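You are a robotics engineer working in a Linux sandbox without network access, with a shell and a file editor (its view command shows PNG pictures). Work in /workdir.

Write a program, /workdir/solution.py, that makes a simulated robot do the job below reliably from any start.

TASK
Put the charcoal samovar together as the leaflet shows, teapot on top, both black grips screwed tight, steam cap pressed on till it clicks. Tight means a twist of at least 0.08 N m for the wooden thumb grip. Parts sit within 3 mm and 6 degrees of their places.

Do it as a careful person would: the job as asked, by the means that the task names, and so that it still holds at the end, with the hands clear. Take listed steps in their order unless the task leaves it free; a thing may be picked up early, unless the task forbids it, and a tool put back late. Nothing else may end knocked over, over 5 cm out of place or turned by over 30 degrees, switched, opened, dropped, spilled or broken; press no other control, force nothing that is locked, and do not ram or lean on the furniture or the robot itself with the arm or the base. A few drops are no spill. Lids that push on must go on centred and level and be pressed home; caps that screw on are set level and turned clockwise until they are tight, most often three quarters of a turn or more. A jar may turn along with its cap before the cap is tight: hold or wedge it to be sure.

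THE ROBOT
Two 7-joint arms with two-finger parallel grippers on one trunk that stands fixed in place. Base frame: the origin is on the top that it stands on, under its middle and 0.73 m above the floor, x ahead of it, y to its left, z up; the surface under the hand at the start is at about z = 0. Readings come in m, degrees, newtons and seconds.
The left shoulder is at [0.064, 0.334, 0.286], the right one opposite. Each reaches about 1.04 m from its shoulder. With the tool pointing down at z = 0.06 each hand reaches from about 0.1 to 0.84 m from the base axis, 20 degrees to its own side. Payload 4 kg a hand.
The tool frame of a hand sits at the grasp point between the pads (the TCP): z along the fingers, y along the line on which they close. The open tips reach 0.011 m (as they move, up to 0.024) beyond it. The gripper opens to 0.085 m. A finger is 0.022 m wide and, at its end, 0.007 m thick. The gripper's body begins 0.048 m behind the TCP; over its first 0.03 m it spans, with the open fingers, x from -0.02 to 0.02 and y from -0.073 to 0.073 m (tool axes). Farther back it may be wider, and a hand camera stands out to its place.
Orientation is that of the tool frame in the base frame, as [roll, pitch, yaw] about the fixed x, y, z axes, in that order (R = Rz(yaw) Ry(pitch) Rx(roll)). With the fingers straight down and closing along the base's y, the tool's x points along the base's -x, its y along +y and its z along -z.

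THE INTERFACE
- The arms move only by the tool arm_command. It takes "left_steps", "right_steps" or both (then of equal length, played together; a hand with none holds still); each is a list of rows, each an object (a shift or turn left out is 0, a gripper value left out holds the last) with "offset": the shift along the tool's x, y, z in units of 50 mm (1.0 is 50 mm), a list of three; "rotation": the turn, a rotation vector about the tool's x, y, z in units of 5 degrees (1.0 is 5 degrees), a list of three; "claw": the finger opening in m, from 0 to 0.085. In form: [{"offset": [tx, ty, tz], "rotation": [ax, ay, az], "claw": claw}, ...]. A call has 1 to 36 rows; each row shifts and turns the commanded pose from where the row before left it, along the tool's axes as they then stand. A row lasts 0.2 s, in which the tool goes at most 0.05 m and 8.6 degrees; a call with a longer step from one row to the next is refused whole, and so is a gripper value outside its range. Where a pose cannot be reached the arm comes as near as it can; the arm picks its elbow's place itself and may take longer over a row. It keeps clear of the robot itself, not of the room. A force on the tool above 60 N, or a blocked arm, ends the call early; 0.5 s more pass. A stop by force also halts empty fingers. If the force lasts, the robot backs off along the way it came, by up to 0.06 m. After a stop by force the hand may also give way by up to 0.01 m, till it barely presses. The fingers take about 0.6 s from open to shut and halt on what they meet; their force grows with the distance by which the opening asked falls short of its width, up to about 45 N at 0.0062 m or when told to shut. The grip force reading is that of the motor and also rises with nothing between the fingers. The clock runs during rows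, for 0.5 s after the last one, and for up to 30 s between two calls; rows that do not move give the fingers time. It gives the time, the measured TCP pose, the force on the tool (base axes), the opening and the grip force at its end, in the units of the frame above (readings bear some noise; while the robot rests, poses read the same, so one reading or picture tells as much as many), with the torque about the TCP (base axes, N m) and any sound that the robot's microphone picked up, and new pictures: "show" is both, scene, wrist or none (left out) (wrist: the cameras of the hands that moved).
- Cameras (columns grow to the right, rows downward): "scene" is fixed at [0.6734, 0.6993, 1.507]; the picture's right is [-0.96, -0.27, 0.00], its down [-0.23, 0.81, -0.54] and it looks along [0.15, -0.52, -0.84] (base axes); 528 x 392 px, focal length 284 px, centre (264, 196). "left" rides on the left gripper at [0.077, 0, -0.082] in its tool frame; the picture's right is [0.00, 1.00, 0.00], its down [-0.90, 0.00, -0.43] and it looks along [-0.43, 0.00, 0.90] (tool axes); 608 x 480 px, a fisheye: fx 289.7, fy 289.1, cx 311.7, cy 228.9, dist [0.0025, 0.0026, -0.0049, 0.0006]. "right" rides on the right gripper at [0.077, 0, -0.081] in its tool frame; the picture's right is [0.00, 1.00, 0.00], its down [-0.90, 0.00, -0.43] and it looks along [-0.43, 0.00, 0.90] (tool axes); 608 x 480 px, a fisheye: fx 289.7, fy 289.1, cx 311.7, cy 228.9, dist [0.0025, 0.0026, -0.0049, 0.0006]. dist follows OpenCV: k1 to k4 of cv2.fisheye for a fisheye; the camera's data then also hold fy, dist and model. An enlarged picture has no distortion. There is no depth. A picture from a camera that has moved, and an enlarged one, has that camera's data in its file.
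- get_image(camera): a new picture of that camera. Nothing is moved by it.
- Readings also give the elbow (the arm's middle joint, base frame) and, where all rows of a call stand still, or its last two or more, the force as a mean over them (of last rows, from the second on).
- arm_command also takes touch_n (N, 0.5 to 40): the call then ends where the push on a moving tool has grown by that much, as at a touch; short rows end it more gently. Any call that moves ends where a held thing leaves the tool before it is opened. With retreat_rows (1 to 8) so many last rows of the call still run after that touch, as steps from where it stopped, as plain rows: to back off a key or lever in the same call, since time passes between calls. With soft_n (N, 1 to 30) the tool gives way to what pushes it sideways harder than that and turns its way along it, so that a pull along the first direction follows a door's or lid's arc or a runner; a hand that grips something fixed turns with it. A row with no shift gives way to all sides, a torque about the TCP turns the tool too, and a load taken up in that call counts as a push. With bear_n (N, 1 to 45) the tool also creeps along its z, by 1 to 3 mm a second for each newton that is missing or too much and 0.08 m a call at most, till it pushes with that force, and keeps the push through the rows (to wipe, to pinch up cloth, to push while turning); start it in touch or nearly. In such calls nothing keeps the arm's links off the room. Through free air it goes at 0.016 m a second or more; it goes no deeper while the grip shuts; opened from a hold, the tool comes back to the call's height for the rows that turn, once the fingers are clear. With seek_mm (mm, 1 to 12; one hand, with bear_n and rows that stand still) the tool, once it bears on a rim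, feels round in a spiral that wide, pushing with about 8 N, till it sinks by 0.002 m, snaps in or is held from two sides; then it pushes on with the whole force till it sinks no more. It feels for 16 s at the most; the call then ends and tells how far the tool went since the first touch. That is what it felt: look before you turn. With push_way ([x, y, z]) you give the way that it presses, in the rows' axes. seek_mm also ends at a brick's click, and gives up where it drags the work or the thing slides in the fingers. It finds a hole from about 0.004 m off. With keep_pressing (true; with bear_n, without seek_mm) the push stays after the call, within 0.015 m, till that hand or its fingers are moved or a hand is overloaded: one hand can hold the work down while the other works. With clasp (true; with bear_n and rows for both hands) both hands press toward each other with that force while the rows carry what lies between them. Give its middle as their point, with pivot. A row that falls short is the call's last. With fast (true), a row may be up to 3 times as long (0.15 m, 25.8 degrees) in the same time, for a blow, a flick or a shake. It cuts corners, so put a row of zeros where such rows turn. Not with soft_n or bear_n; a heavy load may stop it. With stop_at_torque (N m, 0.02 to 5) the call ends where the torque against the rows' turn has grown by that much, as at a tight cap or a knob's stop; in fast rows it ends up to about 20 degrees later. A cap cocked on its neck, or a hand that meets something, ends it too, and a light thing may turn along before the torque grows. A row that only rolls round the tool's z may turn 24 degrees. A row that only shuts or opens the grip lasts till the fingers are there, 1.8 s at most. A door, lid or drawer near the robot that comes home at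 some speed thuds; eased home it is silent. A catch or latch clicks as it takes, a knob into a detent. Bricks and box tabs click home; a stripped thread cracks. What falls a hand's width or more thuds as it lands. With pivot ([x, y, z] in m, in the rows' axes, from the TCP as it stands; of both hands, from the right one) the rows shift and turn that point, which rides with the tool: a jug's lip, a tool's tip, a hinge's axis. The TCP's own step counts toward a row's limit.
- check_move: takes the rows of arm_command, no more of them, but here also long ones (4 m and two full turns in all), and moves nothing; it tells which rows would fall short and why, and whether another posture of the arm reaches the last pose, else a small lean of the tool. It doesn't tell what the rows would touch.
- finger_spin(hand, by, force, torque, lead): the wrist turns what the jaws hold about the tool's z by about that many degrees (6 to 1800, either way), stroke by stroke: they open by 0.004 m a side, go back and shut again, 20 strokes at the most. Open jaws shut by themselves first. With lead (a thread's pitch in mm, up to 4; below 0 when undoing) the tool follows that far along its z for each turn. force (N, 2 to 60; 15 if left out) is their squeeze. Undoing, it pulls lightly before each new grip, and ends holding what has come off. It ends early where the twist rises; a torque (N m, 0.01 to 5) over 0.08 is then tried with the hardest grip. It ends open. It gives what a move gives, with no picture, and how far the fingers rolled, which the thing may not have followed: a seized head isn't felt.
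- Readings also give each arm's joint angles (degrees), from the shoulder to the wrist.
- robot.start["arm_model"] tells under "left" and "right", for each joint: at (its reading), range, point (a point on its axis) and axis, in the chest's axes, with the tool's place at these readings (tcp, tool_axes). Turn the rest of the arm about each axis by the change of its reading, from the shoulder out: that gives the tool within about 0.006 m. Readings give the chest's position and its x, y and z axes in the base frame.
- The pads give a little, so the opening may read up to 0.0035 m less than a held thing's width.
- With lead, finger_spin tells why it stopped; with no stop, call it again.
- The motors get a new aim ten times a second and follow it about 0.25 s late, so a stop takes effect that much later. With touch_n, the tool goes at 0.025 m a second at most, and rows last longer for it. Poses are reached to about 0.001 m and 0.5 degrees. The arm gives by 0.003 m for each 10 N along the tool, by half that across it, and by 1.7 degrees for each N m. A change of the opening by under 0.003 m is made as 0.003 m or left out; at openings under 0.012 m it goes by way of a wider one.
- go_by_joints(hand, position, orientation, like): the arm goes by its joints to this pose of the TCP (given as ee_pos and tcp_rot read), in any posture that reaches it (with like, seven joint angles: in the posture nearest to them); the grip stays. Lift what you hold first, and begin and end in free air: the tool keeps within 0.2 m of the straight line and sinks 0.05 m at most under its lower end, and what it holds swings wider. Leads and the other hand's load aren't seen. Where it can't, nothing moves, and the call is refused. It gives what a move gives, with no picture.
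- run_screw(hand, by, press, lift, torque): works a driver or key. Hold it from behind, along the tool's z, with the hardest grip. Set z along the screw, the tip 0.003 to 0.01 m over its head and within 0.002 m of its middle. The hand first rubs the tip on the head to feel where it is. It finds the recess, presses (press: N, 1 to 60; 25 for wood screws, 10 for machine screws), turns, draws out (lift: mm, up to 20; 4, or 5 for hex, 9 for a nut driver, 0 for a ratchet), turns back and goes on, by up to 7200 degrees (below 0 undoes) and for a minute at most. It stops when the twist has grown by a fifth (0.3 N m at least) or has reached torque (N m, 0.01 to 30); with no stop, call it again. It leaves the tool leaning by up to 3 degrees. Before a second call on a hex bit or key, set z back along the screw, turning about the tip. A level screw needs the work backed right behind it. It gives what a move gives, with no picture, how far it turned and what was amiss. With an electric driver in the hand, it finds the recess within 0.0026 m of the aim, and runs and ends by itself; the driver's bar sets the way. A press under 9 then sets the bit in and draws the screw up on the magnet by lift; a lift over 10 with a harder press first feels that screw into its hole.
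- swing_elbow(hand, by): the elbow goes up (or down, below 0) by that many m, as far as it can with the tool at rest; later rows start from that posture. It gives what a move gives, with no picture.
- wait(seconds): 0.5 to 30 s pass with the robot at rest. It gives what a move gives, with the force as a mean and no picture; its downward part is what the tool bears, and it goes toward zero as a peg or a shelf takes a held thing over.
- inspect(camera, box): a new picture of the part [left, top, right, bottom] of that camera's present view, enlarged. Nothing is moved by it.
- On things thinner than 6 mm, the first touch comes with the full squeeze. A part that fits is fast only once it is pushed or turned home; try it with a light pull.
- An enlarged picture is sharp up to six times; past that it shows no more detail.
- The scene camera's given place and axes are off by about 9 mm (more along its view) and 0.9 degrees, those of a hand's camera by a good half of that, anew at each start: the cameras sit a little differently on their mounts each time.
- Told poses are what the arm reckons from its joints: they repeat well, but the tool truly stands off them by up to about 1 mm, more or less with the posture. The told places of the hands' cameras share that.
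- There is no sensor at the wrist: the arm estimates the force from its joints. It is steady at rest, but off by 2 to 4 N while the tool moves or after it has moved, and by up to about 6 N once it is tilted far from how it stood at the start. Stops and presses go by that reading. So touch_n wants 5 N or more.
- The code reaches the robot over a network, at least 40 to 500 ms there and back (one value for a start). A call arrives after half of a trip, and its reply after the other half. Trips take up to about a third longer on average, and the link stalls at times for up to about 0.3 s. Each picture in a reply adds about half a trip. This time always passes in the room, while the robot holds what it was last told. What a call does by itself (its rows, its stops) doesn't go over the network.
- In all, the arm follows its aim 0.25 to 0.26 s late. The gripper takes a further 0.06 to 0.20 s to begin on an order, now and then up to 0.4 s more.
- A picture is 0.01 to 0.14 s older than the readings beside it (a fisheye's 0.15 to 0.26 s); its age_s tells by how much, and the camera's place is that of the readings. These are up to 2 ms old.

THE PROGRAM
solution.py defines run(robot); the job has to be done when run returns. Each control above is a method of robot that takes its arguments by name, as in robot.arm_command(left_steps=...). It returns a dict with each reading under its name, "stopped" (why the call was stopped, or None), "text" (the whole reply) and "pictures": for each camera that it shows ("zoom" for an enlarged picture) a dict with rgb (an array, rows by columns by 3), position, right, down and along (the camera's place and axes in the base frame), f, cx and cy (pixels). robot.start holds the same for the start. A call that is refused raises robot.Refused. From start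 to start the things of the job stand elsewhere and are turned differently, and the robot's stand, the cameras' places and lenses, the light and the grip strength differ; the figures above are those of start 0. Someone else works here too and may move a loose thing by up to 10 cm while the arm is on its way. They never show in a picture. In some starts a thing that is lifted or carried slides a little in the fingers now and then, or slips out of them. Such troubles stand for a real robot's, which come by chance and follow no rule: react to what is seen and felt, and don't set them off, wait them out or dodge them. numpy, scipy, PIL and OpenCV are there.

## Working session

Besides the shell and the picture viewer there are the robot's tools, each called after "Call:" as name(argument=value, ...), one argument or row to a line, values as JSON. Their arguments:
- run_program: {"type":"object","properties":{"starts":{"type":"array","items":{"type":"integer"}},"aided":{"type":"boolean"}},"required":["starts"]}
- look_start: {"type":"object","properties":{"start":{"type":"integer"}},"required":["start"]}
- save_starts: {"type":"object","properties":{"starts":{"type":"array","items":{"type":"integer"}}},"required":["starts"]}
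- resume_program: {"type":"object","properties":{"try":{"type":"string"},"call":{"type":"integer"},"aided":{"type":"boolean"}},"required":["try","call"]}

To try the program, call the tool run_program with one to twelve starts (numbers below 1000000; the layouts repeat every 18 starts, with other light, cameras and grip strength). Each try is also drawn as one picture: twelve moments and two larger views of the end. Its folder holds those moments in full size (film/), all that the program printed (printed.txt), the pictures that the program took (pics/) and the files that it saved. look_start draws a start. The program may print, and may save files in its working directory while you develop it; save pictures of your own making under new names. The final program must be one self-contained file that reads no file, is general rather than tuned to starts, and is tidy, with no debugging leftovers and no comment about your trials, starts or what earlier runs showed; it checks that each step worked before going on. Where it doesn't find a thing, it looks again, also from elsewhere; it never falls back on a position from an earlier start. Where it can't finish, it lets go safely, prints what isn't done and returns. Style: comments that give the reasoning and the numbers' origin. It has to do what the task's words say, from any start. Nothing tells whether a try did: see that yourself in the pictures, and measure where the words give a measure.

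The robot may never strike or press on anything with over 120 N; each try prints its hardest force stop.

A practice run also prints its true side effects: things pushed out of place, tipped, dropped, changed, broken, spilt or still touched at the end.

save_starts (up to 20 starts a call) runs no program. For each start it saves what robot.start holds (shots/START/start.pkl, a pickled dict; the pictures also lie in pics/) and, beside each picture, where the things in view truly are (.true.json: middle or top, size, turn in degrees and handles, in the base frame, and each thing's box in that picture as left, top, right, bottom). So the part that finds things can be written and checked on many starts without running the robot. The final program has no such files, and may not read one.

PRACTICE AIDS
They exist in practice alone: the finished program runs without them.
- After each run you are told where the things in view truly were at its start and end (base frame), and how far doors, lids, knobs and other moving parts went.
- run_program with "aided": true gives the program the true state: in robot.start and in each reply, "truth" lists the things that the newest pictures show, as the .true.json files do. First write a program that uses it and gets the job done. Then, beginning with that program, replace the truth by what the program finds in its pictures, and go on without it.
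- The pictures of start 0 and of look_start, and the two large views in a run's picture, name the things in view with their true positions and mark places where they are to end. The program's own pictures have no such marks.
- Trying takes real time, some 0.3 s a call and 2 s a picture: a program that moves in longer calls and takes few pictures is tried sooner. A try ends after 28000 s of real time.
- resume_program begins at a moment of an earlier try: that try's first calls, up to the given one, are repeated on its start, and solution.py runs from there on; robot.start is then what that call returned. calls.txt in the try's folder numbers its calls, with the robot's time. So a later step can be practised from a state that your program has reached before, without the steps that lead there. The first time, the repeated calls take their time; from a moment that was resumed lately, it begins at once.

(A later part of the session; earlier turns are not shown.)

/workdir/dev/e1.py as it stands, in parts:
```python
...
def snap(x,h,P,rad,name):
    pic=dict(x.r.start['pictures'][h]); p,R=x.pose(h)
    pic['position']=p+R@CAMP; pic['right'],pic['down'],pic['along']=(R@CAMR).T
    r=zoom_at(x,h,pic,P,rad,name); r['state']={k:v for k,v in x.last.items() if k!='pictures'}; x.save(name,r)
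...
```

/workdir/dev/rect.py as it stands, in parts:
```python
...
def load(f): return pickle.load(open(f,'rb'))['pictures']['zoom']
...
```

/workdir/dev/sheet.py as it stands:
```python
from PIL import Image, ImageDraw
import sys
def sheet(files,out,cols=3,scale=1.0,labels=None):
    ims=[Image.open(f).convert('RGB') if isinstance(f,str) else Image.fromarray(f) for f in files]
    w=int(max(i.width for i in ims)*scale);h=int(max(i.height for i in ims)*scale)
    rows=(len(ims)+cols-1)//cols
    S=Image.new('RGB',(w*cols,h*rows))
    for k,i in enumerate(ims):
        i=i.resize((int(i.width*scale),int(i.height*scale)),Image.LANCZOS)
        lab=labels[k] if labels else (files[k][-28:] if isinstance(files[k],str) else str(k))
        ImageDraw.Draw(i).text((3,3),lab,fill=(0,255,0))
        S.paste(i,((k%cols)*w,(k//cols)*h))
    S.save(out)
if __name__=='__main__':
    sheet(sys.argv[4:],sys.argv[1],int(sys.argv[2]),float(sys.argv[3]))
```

View /workdir/viz/a.png

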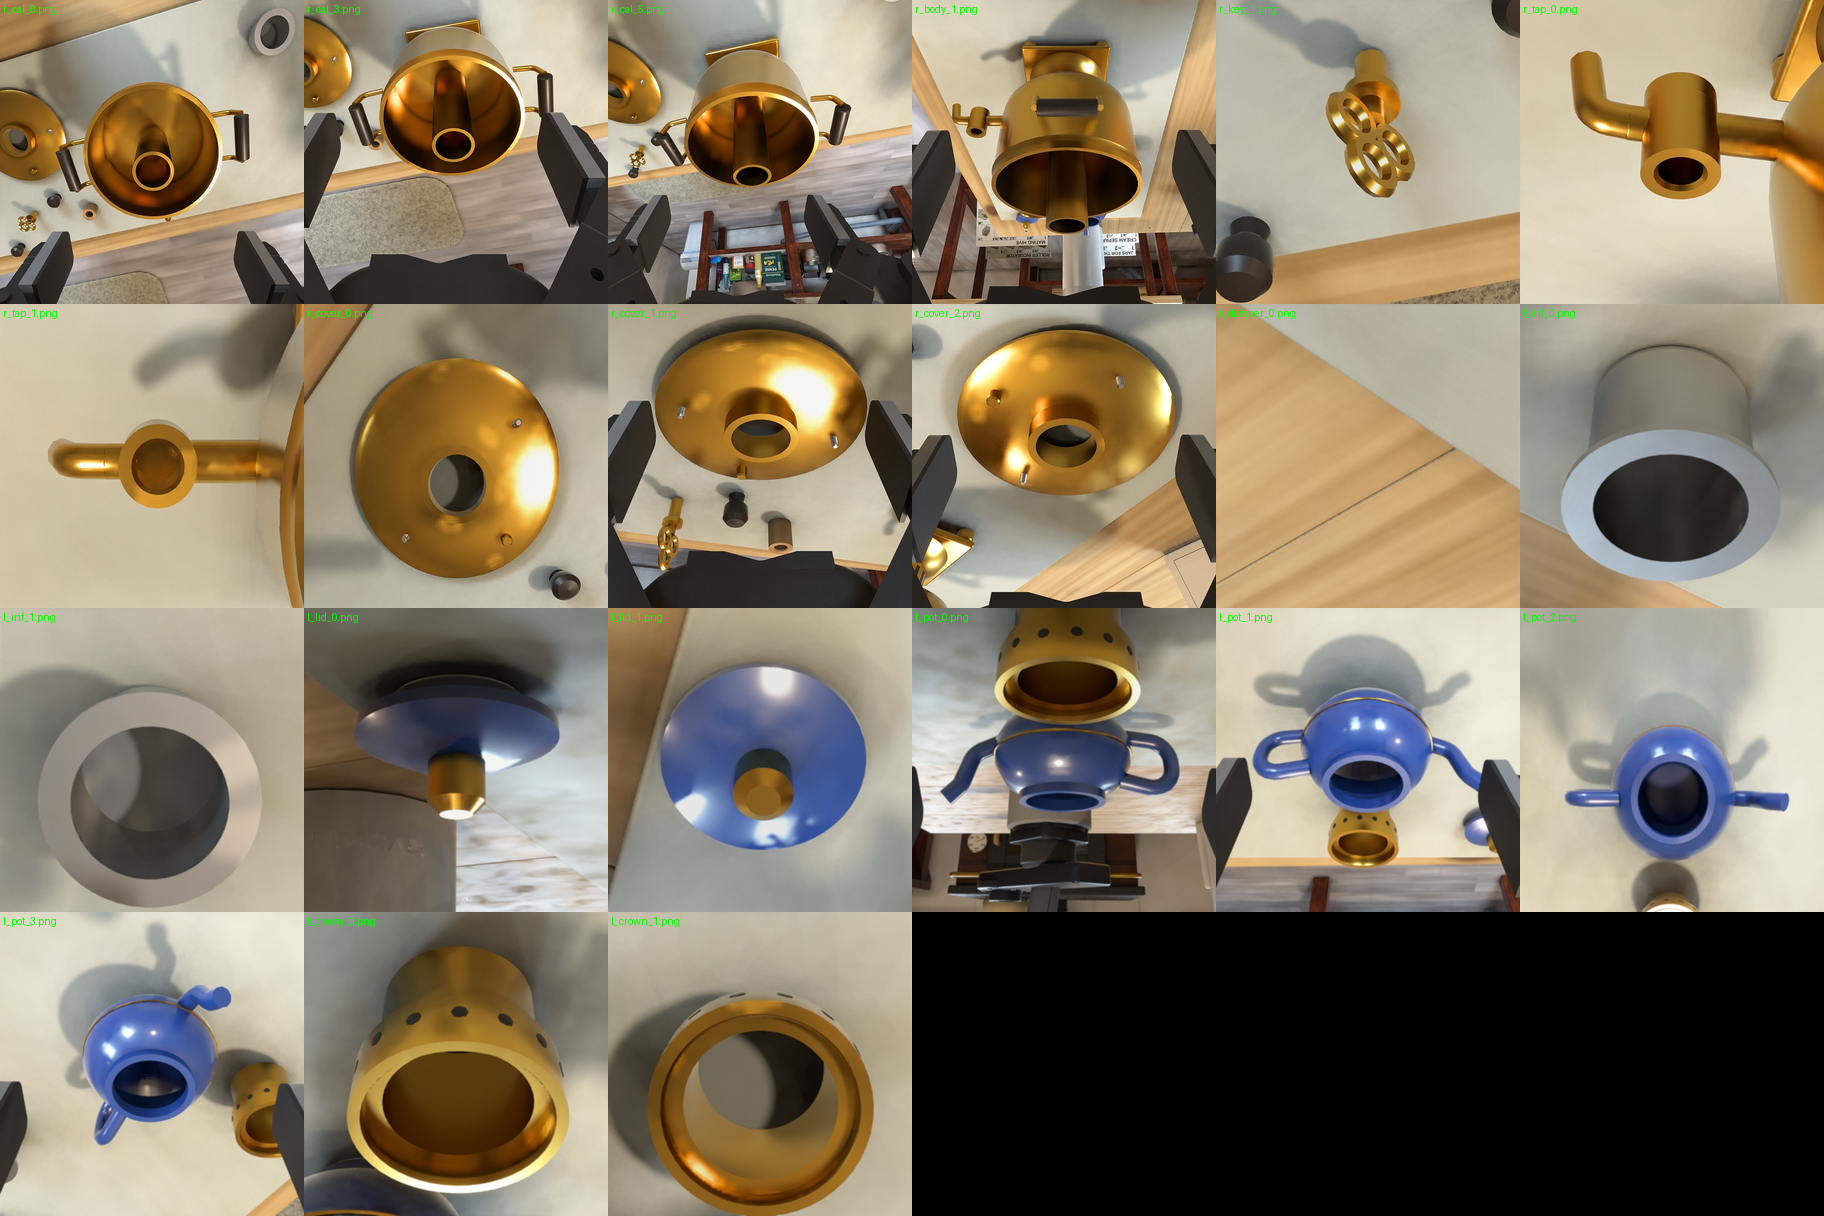

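```bash
cd /workdir
mkdir -p dev/src; cat > dev/src/10_math.py <<'E'
import cv2
import numpy as np
from scipy.spatial.transform import Rotation

MM = 0.001
DEG = np.pi / 180
X, Y, Z = np.eye(3)


# ---------------------------------------------------------------- rigid motions (4 x 4 matrices, metres, radians)

def unit(v):
    v = np.asarray(v, float)
    return v / (np.linalg.norm(v, axis=-1, keepdims=True) + 1e-12)


def frame(rotation=np.eye(3), position=(0, 0, 0)):
    pose = np.eye(4)
    pose[:3, :3], pose[:3, 3] = rotation, position
    return pose


def shift(v):
    return frame(position=v)


def turn(vector):
    return frame(cv2.Rodrigues(np.asarray(vector, float))[0])


def inverse(pose):
    return frame(pose[:3, :3].T, -pose[:3, :3].T @ pose[:3, 3])


def carry(pose, points):
    return np.asarray(points) @ pose[:3, :3].T + pose[:3, 3]


def nudge(x):
    """The small motion with shift x[:3] and rotation vector x[3:6]."""
    return shift(x[:3]) @ turn(x[3:6])


def turn_between(a, b):
    """The rotation vector (base axes) that turns pose a's axes into pose b's."""
    return Rotation.from_matrix(b[:3, :3] @ a[:3, :3].T).as_rotvec()


def swing(a, b):
    """The smallest turn that takes direction a to direction b."""
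    axis = np.cross(a, b)
    if np.linalg.norm(axis) < 1e-9:
        axis = np.cross(a, X if abs(a[0]) < 0.9 else Y)
    return turn(unit(axis) * angle_between(a, b))


def angle_between(a, b):
    return np.arccos(np.clip(unit(a) @ unit(b), -1, 1))


def heading(v):
    return np.arctan2(v[1], v[0])


def level(angle):
    return np.array([np.cos(angle), np.sin(angle), 0.0])


def wrap(angle, period=2 * np.pi):
    return (angle + period / 2) % period - period / 2


def standing(position, yaw=0.0):
    return shift(position) @ turn(Z * yaw)


def apart(a, b):
    """The distance of two places as seen from above."""
    return np.linalg.norm((np.asarray(a) - b)[..., :2], axis=-1)

E
cat > dev/src/20_shape.py <<'E'

# ---------------------------------------------------------------- shapes and the edges that they show

def lathe(profile, at=(0, 0, 0), axis=Z):
    """A turned piece. Its closed profile is (radius, height) pairs in mm: out along the foot, up, and back in."""
    return np.reshape(profile, (-1, 2)) * MM, shift(np.array(at) * MM) @ swing(Z, unit(axis))


def rod(a, b, radius):
    length = np.linalg.norm(np.subtract(b, a))
    return lathe([0, 0, radius, 0, radius, length, 0, length], a, np.subtract(b, a))


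class Shape:
    """A rigid thing made of turned pieces; bent tubes are rods whose ends draw no edge, wires are straight edges."""

    def __init__(self, pieces=(), tubes=(), wires=()):
        self.wires = np.reshape(wires, (-1, 2, 3)) * MM
        rings, bands = [], []
        for k, (profile, pose) in enumerate([*pieces, *tubes]):
            ahead = np.roll(profile, -1, 0)
            normal = unit((ahead - profile) @ [[0, -1], [1, 0]])
            for i, (r, z) in enumerate(profile):
                if max(r, ahead[i, 0]) > 0:
                    bands.append([*pose[:3, 3], *pose[:3, 2], r, z, *ahead[i], *normal[i]])
                if r > 0 and k < len(pieces):
                    rings.append((pose, r, z, normal[i - 1], normal[i]))
        self.rings, self.bands, self.sampled = rings, np.reshape(bands, (-1, 12)), {}

    def ring_points(self, step):
        """Points round every corner of the profiles, with their tangents and the normals of the two faces there."""
        if step not in self.sampled:
            out = [np.zeros((0, 4, 3))]
            for pose, r, z, before, after in self.rings:
                t = np.linspace(0, 2 * np.pi, max(8, int(2 * np.pi * r / step)), endpoint=False)[:, None]
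                out_ward, axis = np.cos(t) * pose[:3, 0] + np.sin(t) * pose[:3, 1], pose[:3, 2]
                out.append(np.stack([pose[:3, 3] + r * out_ward + z * axis, np.cross(axis, out_ward),
                                     before[0] * out_ward + before[1] * axis,
                                     after[0] * out_ward + after[1] * axis], 1))
            self.sampled[step] = np.concatenate(out).transpose(1, 0, 2)
        return self.sampled[step]

    def hits(self, eye, points):
        """Where the rays from eye (0) through points (1) meet the surface: (rays, bands, 2), inf for a miss."""
        centre, axis, (r0, z0, r1, z1, nr, nz) = self.bands[:, :3], self.bands[:, 3:6], self.bands[:, 6:].T
        ray, off = points - eye, eye - centre
        z_eye, z_ray = (off * axis).sum(1), ray @ axis.T
        rr = (ray * ray).sum(1)[:, None] - z_ray ** 2, ray @ off.T - z_eye * z_ray, (off * off).sum(1) - z_eye ** 2
        k0, k1 = nr * r0 + nz * (z0 - z_eye), -nz * z_ray
        a, b, c = nr ** 2 * rr[0] - k1 ** 2, nr ** 2 * rr[1] - k0 * k1, nr ** 2 * rr[2] - k0 ** 2
        square = np.where(np.abs(nr) < 1e-6, 0, b * b - a * c)
        out = []
        for sign in (-1, 1):
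            t = (-b + sign * np.sqrt(np.maximum(square, 0))) / (a + 1e-30)
            dr = np.sqrt(np.maximum(rr[0] * t * t + 2 * rr[1] * t + rr[2], 0)) - r0
            dz = z_eye + t * z_ray - z0
            along = (dr * (r1 - r0) + dz * (z1 - z0)) / ((r1 - r0) ** 2 + (z1 - z0) ** 2)
            real = (square >= 0) & (along >= 0) & (along <= 1) & (np.abs(dr * nr + dz * nz) < 1e-5)
            out.append(np.where(real, t, np.inf))
        return np.stack(out, 2)

    def edges(self, eye, step):
        """The edges seen from eye (own axes), about step apart: points, tangents, outward normals, is-outline."""
        step = 1.25 ** round(np.log(step) / np.log(1.25))
        point, tangent, before, after = self.ring_points(step)
        front = [((eye - point) * n).sum(1) > 0 for n in (before, after)]
        # Corners blunter than about 44 degrees look rounded and show only where they form the outline.
        keep = (front[0] != front[1]) | (front[0] & ((before * after).sum(1) < np.cos(44 * DEG)))
        found = [(point[keep], tangent[keep], unit(before + after)[keep])]
        for band in self.bands:
            centre, axis, (r0, z0, r1, z1, nr, nz) = band[:3], band[3:6], band[6:]
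            height = (eye - centre) @ axis
            toward = eye - centre - height * axis
            graze = (nr * r0 - nz * (height - z0)) / (nr * np.linalg.norm(toward) + 1e-12)
            count = round(np.hypot(r1 - r0, z1 - z0) / step)
            if nr > 0 and abs(graze) < 1 and count:
                toward, s = unit(toward), (np.arange(count)[:, None] + 0.5) / count
                sideways = np.sqrt(1 - graze ** 2) * np.cross(axis, toward)
                for out_ward in (graze * toward + sideways, graze * toward - sideways):
                    run = (r1 - r0) * out_ward + (z1 - z0) * axis
                    found.append((centre + r0 * out_ward + z0 * axis + s * run, unit(run) + 0 * s,
                                  nr * out_ward + nz * axis + 0 * s))
        for a, b in self.wires:
            count = max(1, round(np.linalg.norm(b - a) / step))
            s = (np.arange(count)[:, None] + 0.5) / count
            found.append((a + s * (b - a), unit(b - a) + 0 * s, Z + 0 * s))
        point, tangent, normal = (np.concatenate(v) for v in zip(*found))
        first = self.hits(eye, point + 0.08 * MM * normal).min((1, 2), initial=np.inf)
        seen = first > 1
        return point[seen], tangent[seen], normal[seen], np.isinf(first[seen])

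E
cat > dev/src/40_fit.py <<'E'

# ---------------------------------------------------------------- pictures, and fitting shapes to them

class View:
    """An enlarged (pinhole) picture. told is the camera's told pose, fix the error of its mount."""

    def __init__(self, picture, fix=np.eye(4)):
        axes = np.column_stack([picture["right"], picture["down"], picture["along"]])
        self.told = frame(Rotation.from_matrix(axes).as_matrix(), picture["position"])
        self.camera = self.told @ fix
        self.rgb, self.f = picture["rgb"], picture["f"]
        self.centre = np.array([picture["cx"], picture["cy"]]) - 0.5
        self.free = np.zeros(self.rgb.shape[:2], np.uint8)
        self.free[4:-4, 4:-4] = 1
        # The root lifts the faint edges of black parts to a par with those of bright ones.
        tone = cv2.GaussianBlur(np.sqrt(self.rgb.astype(np.float32) + 8) * 16, (0, 0), 1.0)
        self.slopes = [cv2.Sobel(tone, cv2.CV_32F, *order, scale=1 / 8) for order in ((1, 0), (0, 1))]
        self.grain = max(0.35, float(np.quantile(np.linalg.norm(self.slopes[0][::3, ::3], axis=2), 0.3)))

    def pixels(self, points):
        """Columns and rows of points that are given in the camera's axes."""
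        return self.centre + self.f * points[..., :2] / np.maximum(points[..., 2:], 1e-3)

    def project(self, points):
        return self.pixels(carry(inverse(self.camera), points))

    def on_level(self, pixels, height):
        """Where the rays through pixels meet the level plane at that height."""
        flat = (np.asarray(pixels) - self.centre) / self.f
        ray = np.concatenate([flat, np.ones_like(flat[..., :1])], -1) @ self.camera[:3, :3].T
        return self.camera[:3, 3] + ray * (height - self.camera[2, 3]) / np.minimum(ray[..., 2:], -1e-6)

    def sees(self, pixels):
        return sample(self.free, pixels, cv2.INTER_NEAREST) > 0

    def outline(self, shape, pose, spacing=5):
        """A shape's edges (pose in the camera's axes) that the picture can show: points, pixels, outward normals."""
        step = spacing * max(pose[2, 3], 0.05) / self.f
        point, tangent, normal, outer = shape.edges(inverse(pose)[:3, 3], step)
        pixel, ahead, beside = (self.pixels(carry(pose, point + 1e-4 * d)) for d in (0, tangent, normal))
        across = unit(ahead - pixel) @ [[0, -1], [1, 0]]
        across *= np.where(((beside - pixel) * across).sum(1) < 0, -1, 1)[:, None]
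        # Edges that run toward the camera are drawn short; they count by their length in the picture.
        length = np.minimum(np.linalg.norm(ahead - pixel, axis=1) * step / 1e-4 / spacing, 1.5)
        keep = self.sees(pixel)
        return point[keep], pixel[keep], across[keep], length[keep], outer[keep]

    def crossings(self, pixel, across, reach):
        """How surely a sharp edge crosses each normal (0 to 1), and at which offset, in steps of one pixel."""
        steps = np.arange(-reach - 3, reach + 4, dtype=float)
        along = across @ [[0, 1], [-1, 0]]
        line = pixel[:, None] + steps[:, None] * across[:, None]
        sx, sy = (sum(sample(s, line + k * along[:, None]) for k in (-1.5, 0, 1.5)) / 3 for s in self.slopes)
        rise = np.linalg.norm(sx * across[:, None, :1] + sy * across[:, None, 1:], axis=2)
        skew = np.linalg.norm(sx * along[:, None, :1] + sy * along[:, None, 1:], axis=2)[:, 3:-3]
        mid, left, right = rise[:, 3:-3], rise[:, 2:-4], rise[:, 4:-2]
        # Shadows and reflections are soft: only what stands out from the slope 3 px to the side counts.
        sharp = np.maximum(mid - np.minimum(rise[:, :-6], rise[:, 6:]) / 2 - (rise[:, :-6] + rise[:, 6:]) / 4, 0)
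        sure = sharp ** 2 / (sharp ** 2 + (2.5 * self.grain) ** 2) / (1 + (skew / (0.35 * mid + 1e-6)) ** 4)
        peak = (mid >= left) & (mid > right) & self.sees(line[:, 3:-3])
        offset = steps[3:-3] + np.clip((right - left) / (2 * (2 * mid - left - right) + 1e-6), -0.5, 0.5)
        return sure * peak, offset


def sample(image, pixels, how=cv2.INTER_LINEAR):
    where = np.clip(pixels, -99, 9999).astype(np.float32)
    if where.size == 0:
        return np.zeros(where.shape[:-1] + image.shape[2:], image.dtype)
    grid = where.reshape(-1, where.shape[-2], 2)
    return cv2.remap(image, grid, None, how).reshape(where.shape[:-1] + image.shape[2:])


def solve(shape, views, place, spread, widths, x=None, spacing=5):
    """Finds the numbers x for which the shape, at place(x, view) in each camera's axes, lies on the pictures' edges.

    spread is how far each number is expected to be from zero. Each round pairs the model's edges with those in the
    picture within about one of widths (px). Also returns the share and the length (px) of the edges that were met.
    """
    spread = np.asarray(spread, float)
    x = np.zeros(len(spread)) if x is None else np.array(x, float)
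    loose = np.flatnonzero(spread)
    for width in widths:
        normal, pull = np.diag(spread[loose] ** -2.0), -x[loose] / spread[loose] ** 2
        met = total = 0.0
        for view in views:
            pose = place(x, view)
            point, pixel, across, length, _ = view.outline(shape, pose, spacing)
            if not len(point):
                continue
            sure, offset = view.crossings(pixel, across, int(2.5 * width + 1))
            near = sure * np.exp(-0.5 * (offset / width) ** 2)
            met += length @ (sure * np.exp(-0.5 * offset ** 2)).max(1)
            total += length.sum()
            if width < 2:
                near = near * (near == near.max(1, keepdims=True))
            weight = near.sum(1)
            miss = (near * offset).sum(1) / (weight + 1e-9)
            # Neighbouring points share their errors, so each is taken as good to no better than 1 px.
            weight = length * weight / (weight + 0.3) / max(1.0, width / 2) ** 2
            moved = [view.pixels(carry(place(x + 1e-5 * np.eye(len(x))[i], view), point)) for i in loose]
            slope = (((np.array(moved) - pixel) * across).sum(2) / 1e-5).T
            normal += slope.T @ (slope * weight[:, None])
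            pull += slope.T @ (weight * miss)
        x[loose] += np.linalg.solve(normal, pull)
    return x, met / max(total, 1.0), met * spacing


COARSE = (8, 8, 6, 6, 4, 4, 3, 2)
FINE = (3, 2, 1.5, 1.2, 1, 1)


def fit(shape, views, pose, spread, widths=COARSE + FINE, spacing=5):
    """Refines a pose; spread is along and about the shape's own axes. Returns pose, share and length of edges met."""
    seen_from = {view: inverse(view.camera) @ pose for view in views}
    x, share, length = solve(shape, views, lambda x, view: seen_from[view] @ nudge(x), spread, widths, None, spacing)
    return pose @ nudge(x), share, length

E
cat > dev/dv.py <<'E'
import pickle,sys,glob,json,time,os
sys.path.insert(0,'/workdir/dev')
from sheet import sheet
for _f in sorted(glob.glob('/workdir/dev/src/*.py')): exec(compile(open(_f).read(),_f,'exec'))
np.set_printoptions(precision=4, suppress=True, linewidth=200)
def loadpic(f): return pickle.load(open(f,'rb'))['pictures']['zoom']
def draw(view,shape,pose,im=None,sp=5,col=None):
    im=view.rgb.copy() if im is None else im
    p,px,ac,l,o=view.outline(shape,inverse(view.camera)@pose,sp)
    if len(p):
        s,off=view.crossings(px,ac,3); g=(s*np.exp(-.5*off**2)).max(1)
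        for q,k in zip(px,g): cv2.circle(im,(int(q[0]*8),int(q[1]*8)),8,col or ((0,255,0) if k>.4 else (255,0,255)),-1,cv2.LINE_AA,3)
    return im
def pp(T): return '%s ax %s yaw %.1f'%(np.round(T[:3,3]*1e3,2),np.round(T[:3,2],3),heading(T[:3,0])/DEG)
def tri(obs):
    A=np.zeros((3,3));b=np.zeros(3)
    for v,u in obs:
        d=unit(v.camera[:3,:3]@np.r_[(np.array(u)-v.centre)/v.f,1]); M=np.eye(3)-np.outer(d,d); A+=M; b+=M@v.camera[:3,3]
    return np.linalg.solve(A,b)
E
cat > dev/t1.py <<'E'
exec(open('dev/dv.py').read())
for s in [0,1,2,3,7]:
  d=pickle.load(open(f'shots/{s}/start.pkl','rb'))
  for h in ['left','right']:
    p=d['pictures'][h]; T=frame(Rotation.from_euler('xyz',d[h+'_tcp_rot'],degrees=True).as_matrix(),d[h+'_ee_pos'])
    M=inverse(T)@View(p).told; print(s,h,M[:3,3],M[:3,2],M[:3,0],p['f'],p['cx'],p['cy'],p['rgb'].shape)
R='runs/008_start29/'
V=[View(loadpic(R+f'r_cal_{i}.pkl')) for i in range(6)]
print([v.grain for v in V],[v.f for v in V])
# chimney top centre, rim: from the contact sheet (half scale)
print(tri([(V[0],(306,340)),(V[3],((453-304)*2,288)),(V[5],((752-608)*2,350))]))
E
python3 dev/t1.py; cd runs/008*; python3 ../../dev/sheet.py ../../viz/a.png 3 1 r_cal_0.png r_body_1.png r_tap_0.png r_tap_1.png l_pot_0.png l_pot_1.png
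```

```text
0 left [ 0.0766  0.     -0.0817] [-0.4296  0.0001  0.903 ] [-0.0005  1.     -0.0004] 289.7 311.7 228.9 (480, 608, 3)
0 right [ 0.077  -0.0001 -0.0817] [-0.4298 -0.0013  0.9029] [-0.0009  1.      0.0011] 289.7 311.7 228.9 (480, 608, 3)
1 left [ 0.0767  0.0004 -0.0816] [-0.4304  0.0008  0.9026] [ 0.001   1.     -0.0004] 289.7 311.7 228.9 (480, 608, 3)
1 right [ 0.0764  0.0001 -0.0821] [-0.4299  0.0005  0.9029] [-0.0002  1.     -0.0006] 289.7 311.7 228.9 (480, 608, 3)
2 left [ 0.0772 -0.0001 -0.0816] [-0.4295  0.0001  0.9031] [0.0007 1.     0.0003] 289.7 311.7 228.9 (480, 608, 3)
2 right [ 0.0776  0.     -0.082 ] [-0.4299 -0.0005  0.9029] [-0.      1.      0.0006] 289.7 311.7 228.9 (480, 608, 3)
3 left [ 0.0771  0.0004 -0.0818] [-0.4303 -0.001   0.9027] [-0.0007  1.      0.0008] 289.7 311.7 228.9 (480, 608, 3)
3 right [ 0.0771  0.0004 -0.0821] [-0.4303 -0.0004  0.9027] [-0.0019  1.     -0.0005] 289.7 311.7 228.9 (480, 608, 3)
7 left [ 0.0765 -0.0007 -0.0815] [-0.4296  0.0005  0.903 ] [-0.0009  1.     -0.001 ] 289.7 311.7 228.9 (480, 608, 3)
7 right [ 0.0766 -0.0005 -0.0822] [-0.429  -0.0008  0.9033] [-0.0003  1.      0.0008] 289.7 311.7 228.9 (480, 608, 3)
[0.35, 0.35, 0.41235610842704773, 0.35084298253059387, 0.35, 0.4025570750236511] [487.9, 485.8, 483.8, 598.2, 401.5, 404.4]
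[ 0.4493 -0.0666  0.2055]
```

View /workdir/viz/a.png

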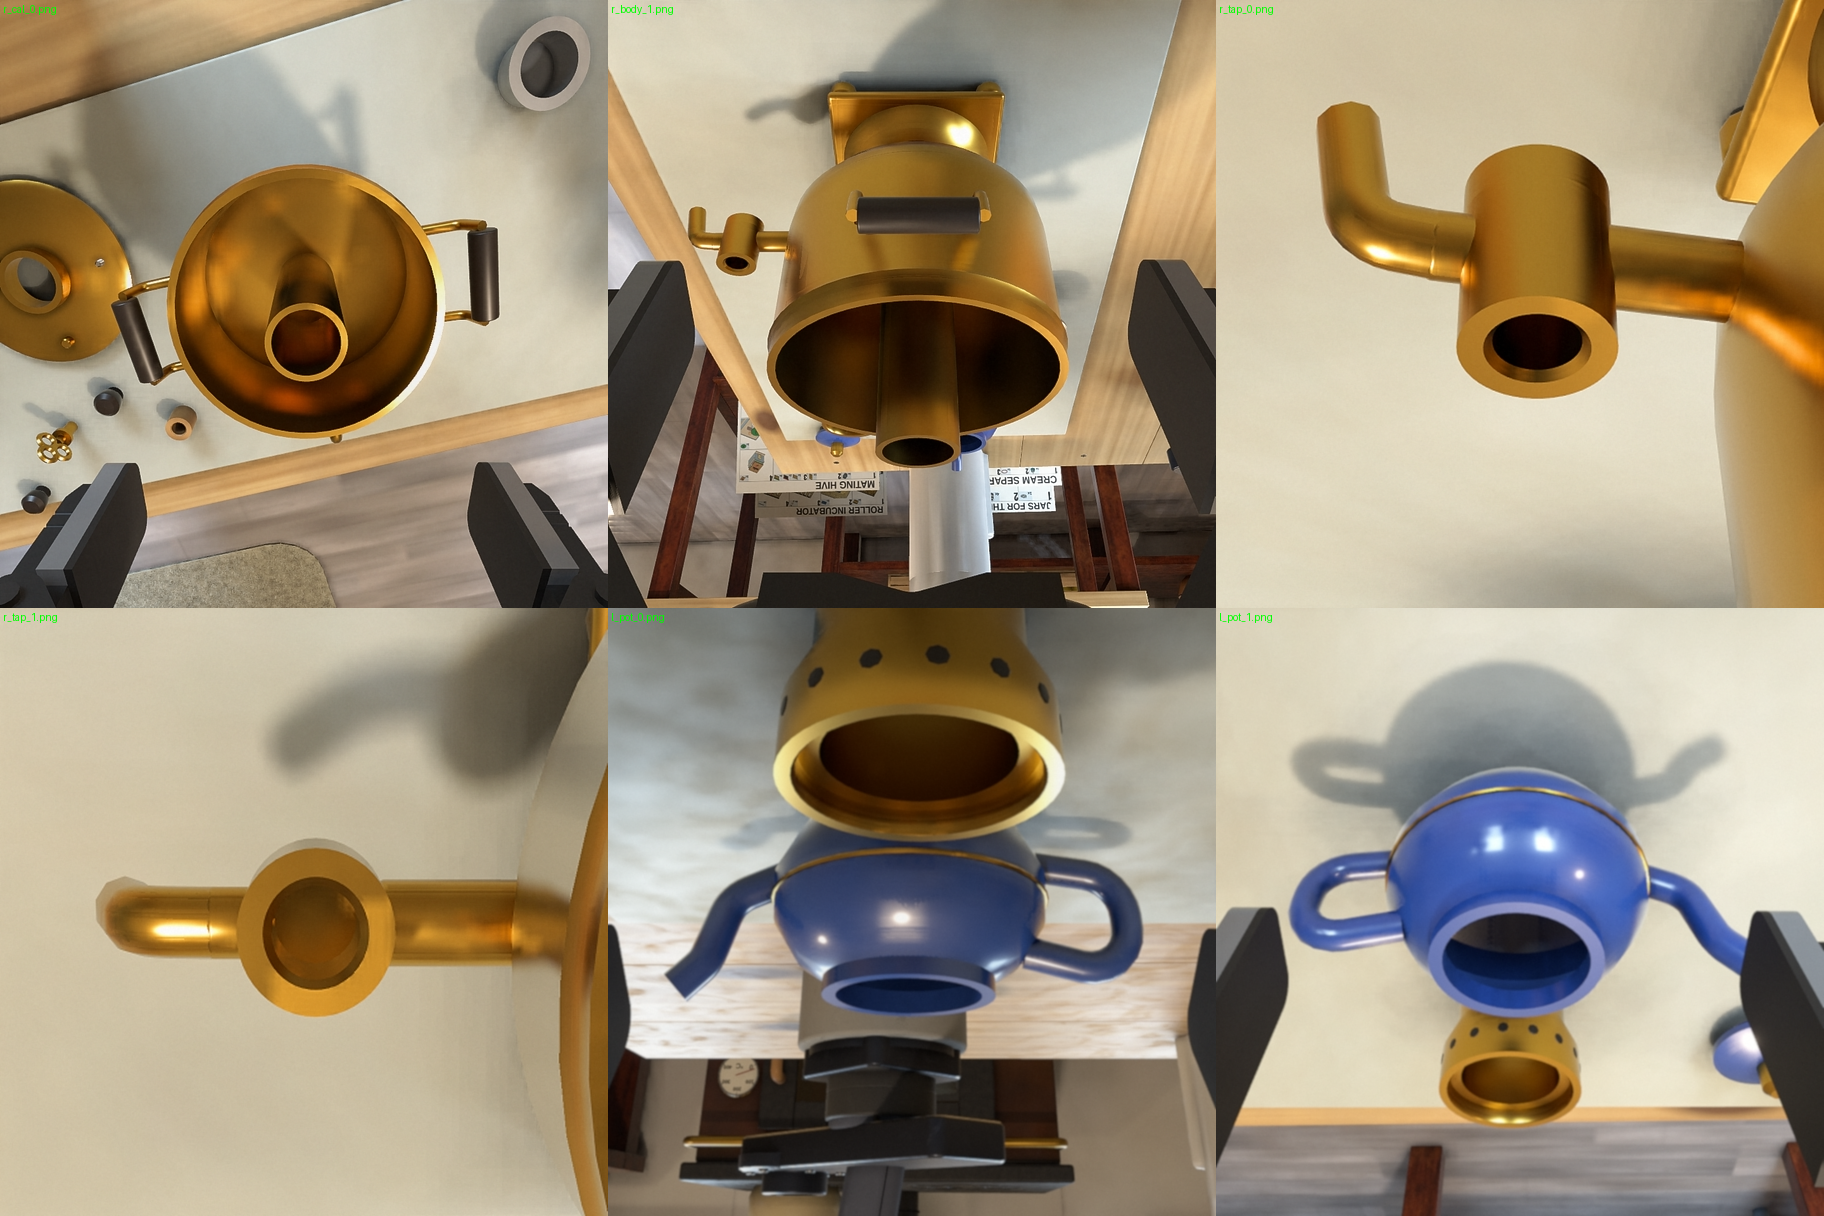

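```bash
cd /workdir; cat > dev/t1.py <<'E'
exec(open('dev/dv.py').read())
R='runs/008_start29/'
for f in sorted(glob.glob(R+'r_*.pkl'))+sorted(glob.glob(R+'l_cal*.pkl')):
    d=pickle.load(open(f,'rb')); s=d['state']; h='right' if '/r_' in f else 'left'
    T=frame(Rotation.from_euler('xyz',s[h+'_tcp_rot'],degrees=True).as_matrix(),s[h+'_ee_pos'])
    M=inverse(T)@View(d['pictures']['zoom']).told; print(f[-13:],M[:3,3]*1e3,M[:3,2],M[:3,0])
print(d.keys())
V=[View(loadpic(R+f'r_cal_{i}.pkl')) for i in range(6)]
b=View(loadpic(R+'r_body_1.pkl')); t0=View(loadpic(R+'r_tap_0.pkl')); t1=View(loadpic(R+'r_tap_1.pkl'))
top=tri([(V[0],(306,341)),(b,(918-608,453))]); print('chimney',top)
print('rim',tri([(V[0],(306,299)),(b,(918-608,360))]))
print('socket',tri([(t0,(1537-1216,346)),(t1,(316,932-608)),(b,(737-608,263))]))
print('sockbot',tri([(t0,(1537-1216,190)),(t1,(316,916-608))]))
print('handle',tri([(V[0],(137,341)),(b,(918-608,215))]))
E
python3 dev/t1.py
```

```text
/r_body_1.pkl [ 77.0923   0.1274 -81.774 ] [-0.4312  0.0007  0.9023] [ 0.0011  1.     -0.0002]
9/r_cal_0.pkl [ 77.2262  -0.5531 -82.1011] [-0.4309  0.0019  0.9024] [ 0.0009  1.     -0.0017]
9/r_cal_1.pkl [ 76.6463  -0.4304 -81.9071] [-0.4287  0.0007  0.9034] [0.0016 1.     0.    ]
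9/r_cal_2.pkl [ 77.3481   0.2646 -81.7777] [-0.4311  0.0013  0.9023] [ 0.0001  1.     -0.0013]
9/r_cal_3.pkl [ 76.8044  -0.2467 -81.9996] [-0.4299  0.0008  0.9029] [ 0.0006  1.     -0.0006]
9/r_cal_4.pkl [ 76.8908  -0.1961 -81.8998] [-0.4299  0.0009  0.9029] [ 0.0009  1.     -0.0006]
9/r_cal_5.pkl [ 77.0312   0.0281 -81.8603] [-0.4306  0.0011  0.9026] [ 0.0009  1.     -0.0008]
r_cover_0.pkl [ 76.9429  -0.266  -81.4658] [-0.4299  0.0011  0.9029] [ 0.0003  1.     -0.0011]
r_cover_1.pkl [ 77.1989  -0.2206 -81.5761] [-0.4302  0.001   0.9027] [-0.0002  1.     -0.0012]
r_cover_2.pkl [ 76.8639   0.2906 -81.8914] [-0.4309 -0.0002  0.9024] [0.0004 1.     0.0004]
_damper_0.pkl [ 76.8658  -0.0576 -81.7909] [-0.4295  0.0008  0.9031] [ 0.0007  1.     -0.0005]
9/r_key_1.pkl [ 77.131   -0.2256 -81.6652] [-0.4304  0.0022  0.9026] [ 0.0015  1.     -0.0017]
9/r_tap_0.pkl [ 77.124    0.1041 -81.7345] [-0.4319  0.0008  0.9019] [ 0.0011  1.     -0.0004]
9/r_tap_1.pkl [ 77.0784   0.0864 -81.7322] [-0.4309 -0.0008  0.9024] [0.0001 1.     0.001 ]
9/l_cal_0.pkl [ 76.5598  -0.4544 -81.802 ] [-0.4294  0.0001  0.9031] [0.0011 1.     0.0005]
9/l_cal_1.pkl [ 77.0727  -0.4171 -81.4704] [-0.4301  0.001   0.9028] [ 0.0003  1.     -0.001 ]
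9/l_cal_2.pkl [ 76.6205   0.205  -81.7336] [-0.429   0.0003  0.9033] [ 0.0002  1.     -0.0002]
9/l_cal_3.pkl [ 76.5431  -0.0603 -81.6333] [-0.4286  0.0005  0.9035] [-0.0001  1.     -0.0006]
9/l_cal_4.pkl [ 76.5675   0.0188 -81.6   ] [-0.4292  0.0012  0.9032] [ 0.0011  1.     -0.0008]
9/l_cal_5.pkl [ 76.6539  -0.0549 -81.6244] [-0.4298 -0.0002  0.9029] [-0.0001  1.      0.0002]
dict_keys(['stopped', 'text', '1.38 times; it has an f, cx and cy of its own', 'truth', 'pictures', 'state'])
chimney [ 0.4507 -0.0657  0.2036]
rim [ 0.4468 -0.0665  0.1571]
socket [ 0.5269 -0.0008  0.1011]
sockbot [ 0.5278 -0.0007  0.0728]
handle [ 0.5149 -0.1391  0.1496]
```

```bash
cd /workdir; cat > dev/dim.py <<'E'
exec(open('/workdir/dev/dv.py').read())
from scipy.spatial import cKDTree
def dimfit(fn,dims,sig,views,place,spread,widths,x=None,sp=4):
    keys=[k for k in dims if sig.get(k,1)>0]; d=dict(dims); d0=dict(dims)
    spread=np.array(spread,float); x=np.zeros(len(spread)) if x is None else np.array(x); loose=np.flatnonzero(spread)
    S=np.r_[spread[loose],[sig.get(k,1) for k in keys]]
    for w in widths:
        sh=fn(**d); shs=[fn(**{**d,k:d[k]+0.002}) for k in keys]
        N=np.diag(S**-2.); g=-np.r_[x[loose],[d[k]-d0[k] for k in keys]]/S**2; rep=[]
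        for v in views:
            T=place(x,v); p,px,ac,l,o=v.outline(sh,T,sp)
            if not len(p): continue
            s,off=v.crossings(px,ac,int(2.5*w+1)); near=s*np.exp(-.5*(off/w)**2)
            if w<2: near=near*(near==near.max(1,keepdims=True))
            W=near.sum(1); m=(near*off).sum(1)/(W+1e-9); W=l*W/(W+.3)/max(1,w/2)**2
            J=[((v.pixels(carry(place(x+1e-5*np.eye(len(x))[i],v),p))-px)*ac).sum(1)/1e-5 for i in loose]
            for s2 in shs:
                p2,px2,*_=v.outline(s2,T,sp); dd,i=cKDTree(p2).query(p); J.append(((px2[i]-px)*ac).sum(1)/0.002*(dd<2e-5))
            J=np.array(J).T; N+=J.T@(J*W[:,None]); g+=J.T@(W*m); rep.append('%.2f/%.2f'%(W.sum()/l.sum(),np.sqrt(W@m**2/W.sum())))
        dx=np.linalg.solve(N,g); x[loose]+=dx[:len(loose)]
        for k,e in zip(keys,dx[len(loose):]): d[k]+=e
    sd=np.sqrt(np.diag(np.linalg.inv(N)))[len(loose):]
    print(' '.join(rep)); print(', '.join('%s=%.2f(%.2f)'%(k,d[k],s) for k,s in zip(keys,sd)))
    return x,d
def mask_fingers(v):
    pass
E
cat > dev/t1.py <<'E'
exec(open('dev/dim.py').read())
R='runs/008_start29/'
def sam(ro,ri,zr,co,ci,zc,hx,hz,hr,hl,lip,wall):
    return Shape([lathe([0,60,55,60,wall,85,wall,lip-2,ro,lip,ro,zr,ri,zr,ri,90,co,90,co,zc,ci,zc,ci,90,0,90])]+[rod((s*hx,-hl,hz),(s*hx,hl,hz),hr) for s in(-1,1)])
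V=[]
for h in 'rl':
    for i in range(6):
        v=View(loadpic(R+f'{h}_cal_{i}.pkl')); v.h=h; v.i=len(V); V.append(v)
v=View(loadpic(R+'r_body_1.pkl')); v.h='r'; v.i=len(V); V.append(v)
P0=standing([0.452,-0.066,0.012],131*DEG)
def place(x,v):
    m=x[6:12] if v.h=='r' else x[12:18]
    return inverse(v.told@nudge(m))@P0@nudge(x[:6])
d=dict(ro=74,ri=69,zr=153,co=18,ci=15,zc=200,hx=99,hz=145,hr=6.5,hl=22,lip=145,wall=72)
spread=[.01,.01,1e-4,1e-3,1e-3,.1]+([.006]*3+[.01]*3)*2
x,sh,ln=solve(sam(**d),V,place,spread,(20,20,16,16,12,12,8,8,6,6,4,4)); print(x,sh)
x,d=dimfit(sam,d,{k:3 for k in d}|{'zc':0},V,place,spread,(6,6,4,4,3,3,2,1.5,1,1,1),x); print(x)
for v in V: v.camera=v.told@nudge(x[6:12] if v.h=='r' else x[12:18])
P=P0@nudge(x[:6]); print(pp(P))
for v in V:
    Q,s,l=fit(sam(**d),[v],P,[.003]*3+[.02]*3,FINE); print(v.h,np.round((Q[:3,3]+Q[:3,2]*.17-P[:3,3]-P[:3,2]*.17)*1e3,2),np.round(turn_between(P,Q)/DEG,2),round(s,2))
pickle.dump((x,d,P),open('viz/cal8.pkl','wb'))
sheet([draw(V[i],sam(**d),P) for i in (0,8,12)],'viz/a.png',3)
E
time python3 dev/t1.py
```

```text
[ 0.0006 -0.0001  0.001   0.0013 -0.0019 -0.0052 -0.0015  0.0082 -0.008   0.0226  0.0025  0.0048 -0.0013 -0.0029 -0.0071  0.0073  0.0071  0.0005] 0.22807141162472755
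0.61/0.67 0.61/0.68 0.58/0.82 0.61/0.65 0.64/0.71 0.57/0.78 0.56/0.95 0.56/0.79 0.57/0.82 0.57/0.68 0.65/0.57 0.55/0.76 0.58/0.58
ro=71.69(0.02), ri=67.50(0.02), zr=166.16(0.05), co=18.94(0.02), ci=15.94(0.03), hx=97.69(0.03), hz=146.52(0.06), hr=7.11(0.02), hl=23.61(0.04), lip=146.03(2.43), wall=71.84(0.03)
[ 0.0006 -0.0005 -0.0005  0.0009 -0.003  -0.005  -0.0004  0.0034 -0.0095 -0.005  -0.0021  0.0033 -0.0005 -0.0023 -0.0072  0.0019  0.0046 -0.0062]
[451.94 -65.24  11.54] ax [ 0.003 -0.002  1.   ] yaw 130.7
r [ 0.07 -0.08  0.43] [-0.32  0.31 -0.16] 0.73
r [-0.23 -0.11  0.17] [ 0.11  0.21 -0.08] 0.74
r [-0.11  0.4   0.27] [-0.27  0.08  0.01] 0.72
r [-0.26 -0.08  0.31] [-0.08  0.15 -0.03] 0.72
r [0.28 0.31 0.15] [-0.05  0.1  -0.04] 0.78
r [-0.44 -0.23  0.18] [-0.23  0.23  0.03] 0.67
l [-0.   -0.53  0.4 ] [ 0.03  0.1  -0.3 ] 0.69
l [-0.13 -0.37  0.26] [-0.16  0.27 -0.26] 0.64
l [ 0.23  0.2  -0.12] [ 0.37 -0.26  0.02] 0.68
l [-0.19  0.28  0.82] [0.12 0.29 0.07] 0.68
l [ 0.07  0.26 -0.45] [-0.03  0.03 -0.05] 0.78
l [-0.2   0.06  0.72] [0.11 0.17 0.2 ] 0.61
r [ 0.6  -0.49  0.43] [-0.12 -0.11  0.02] 0.69
real	0m7.368s
user	0m7.308s
sys	0m0.166s
```

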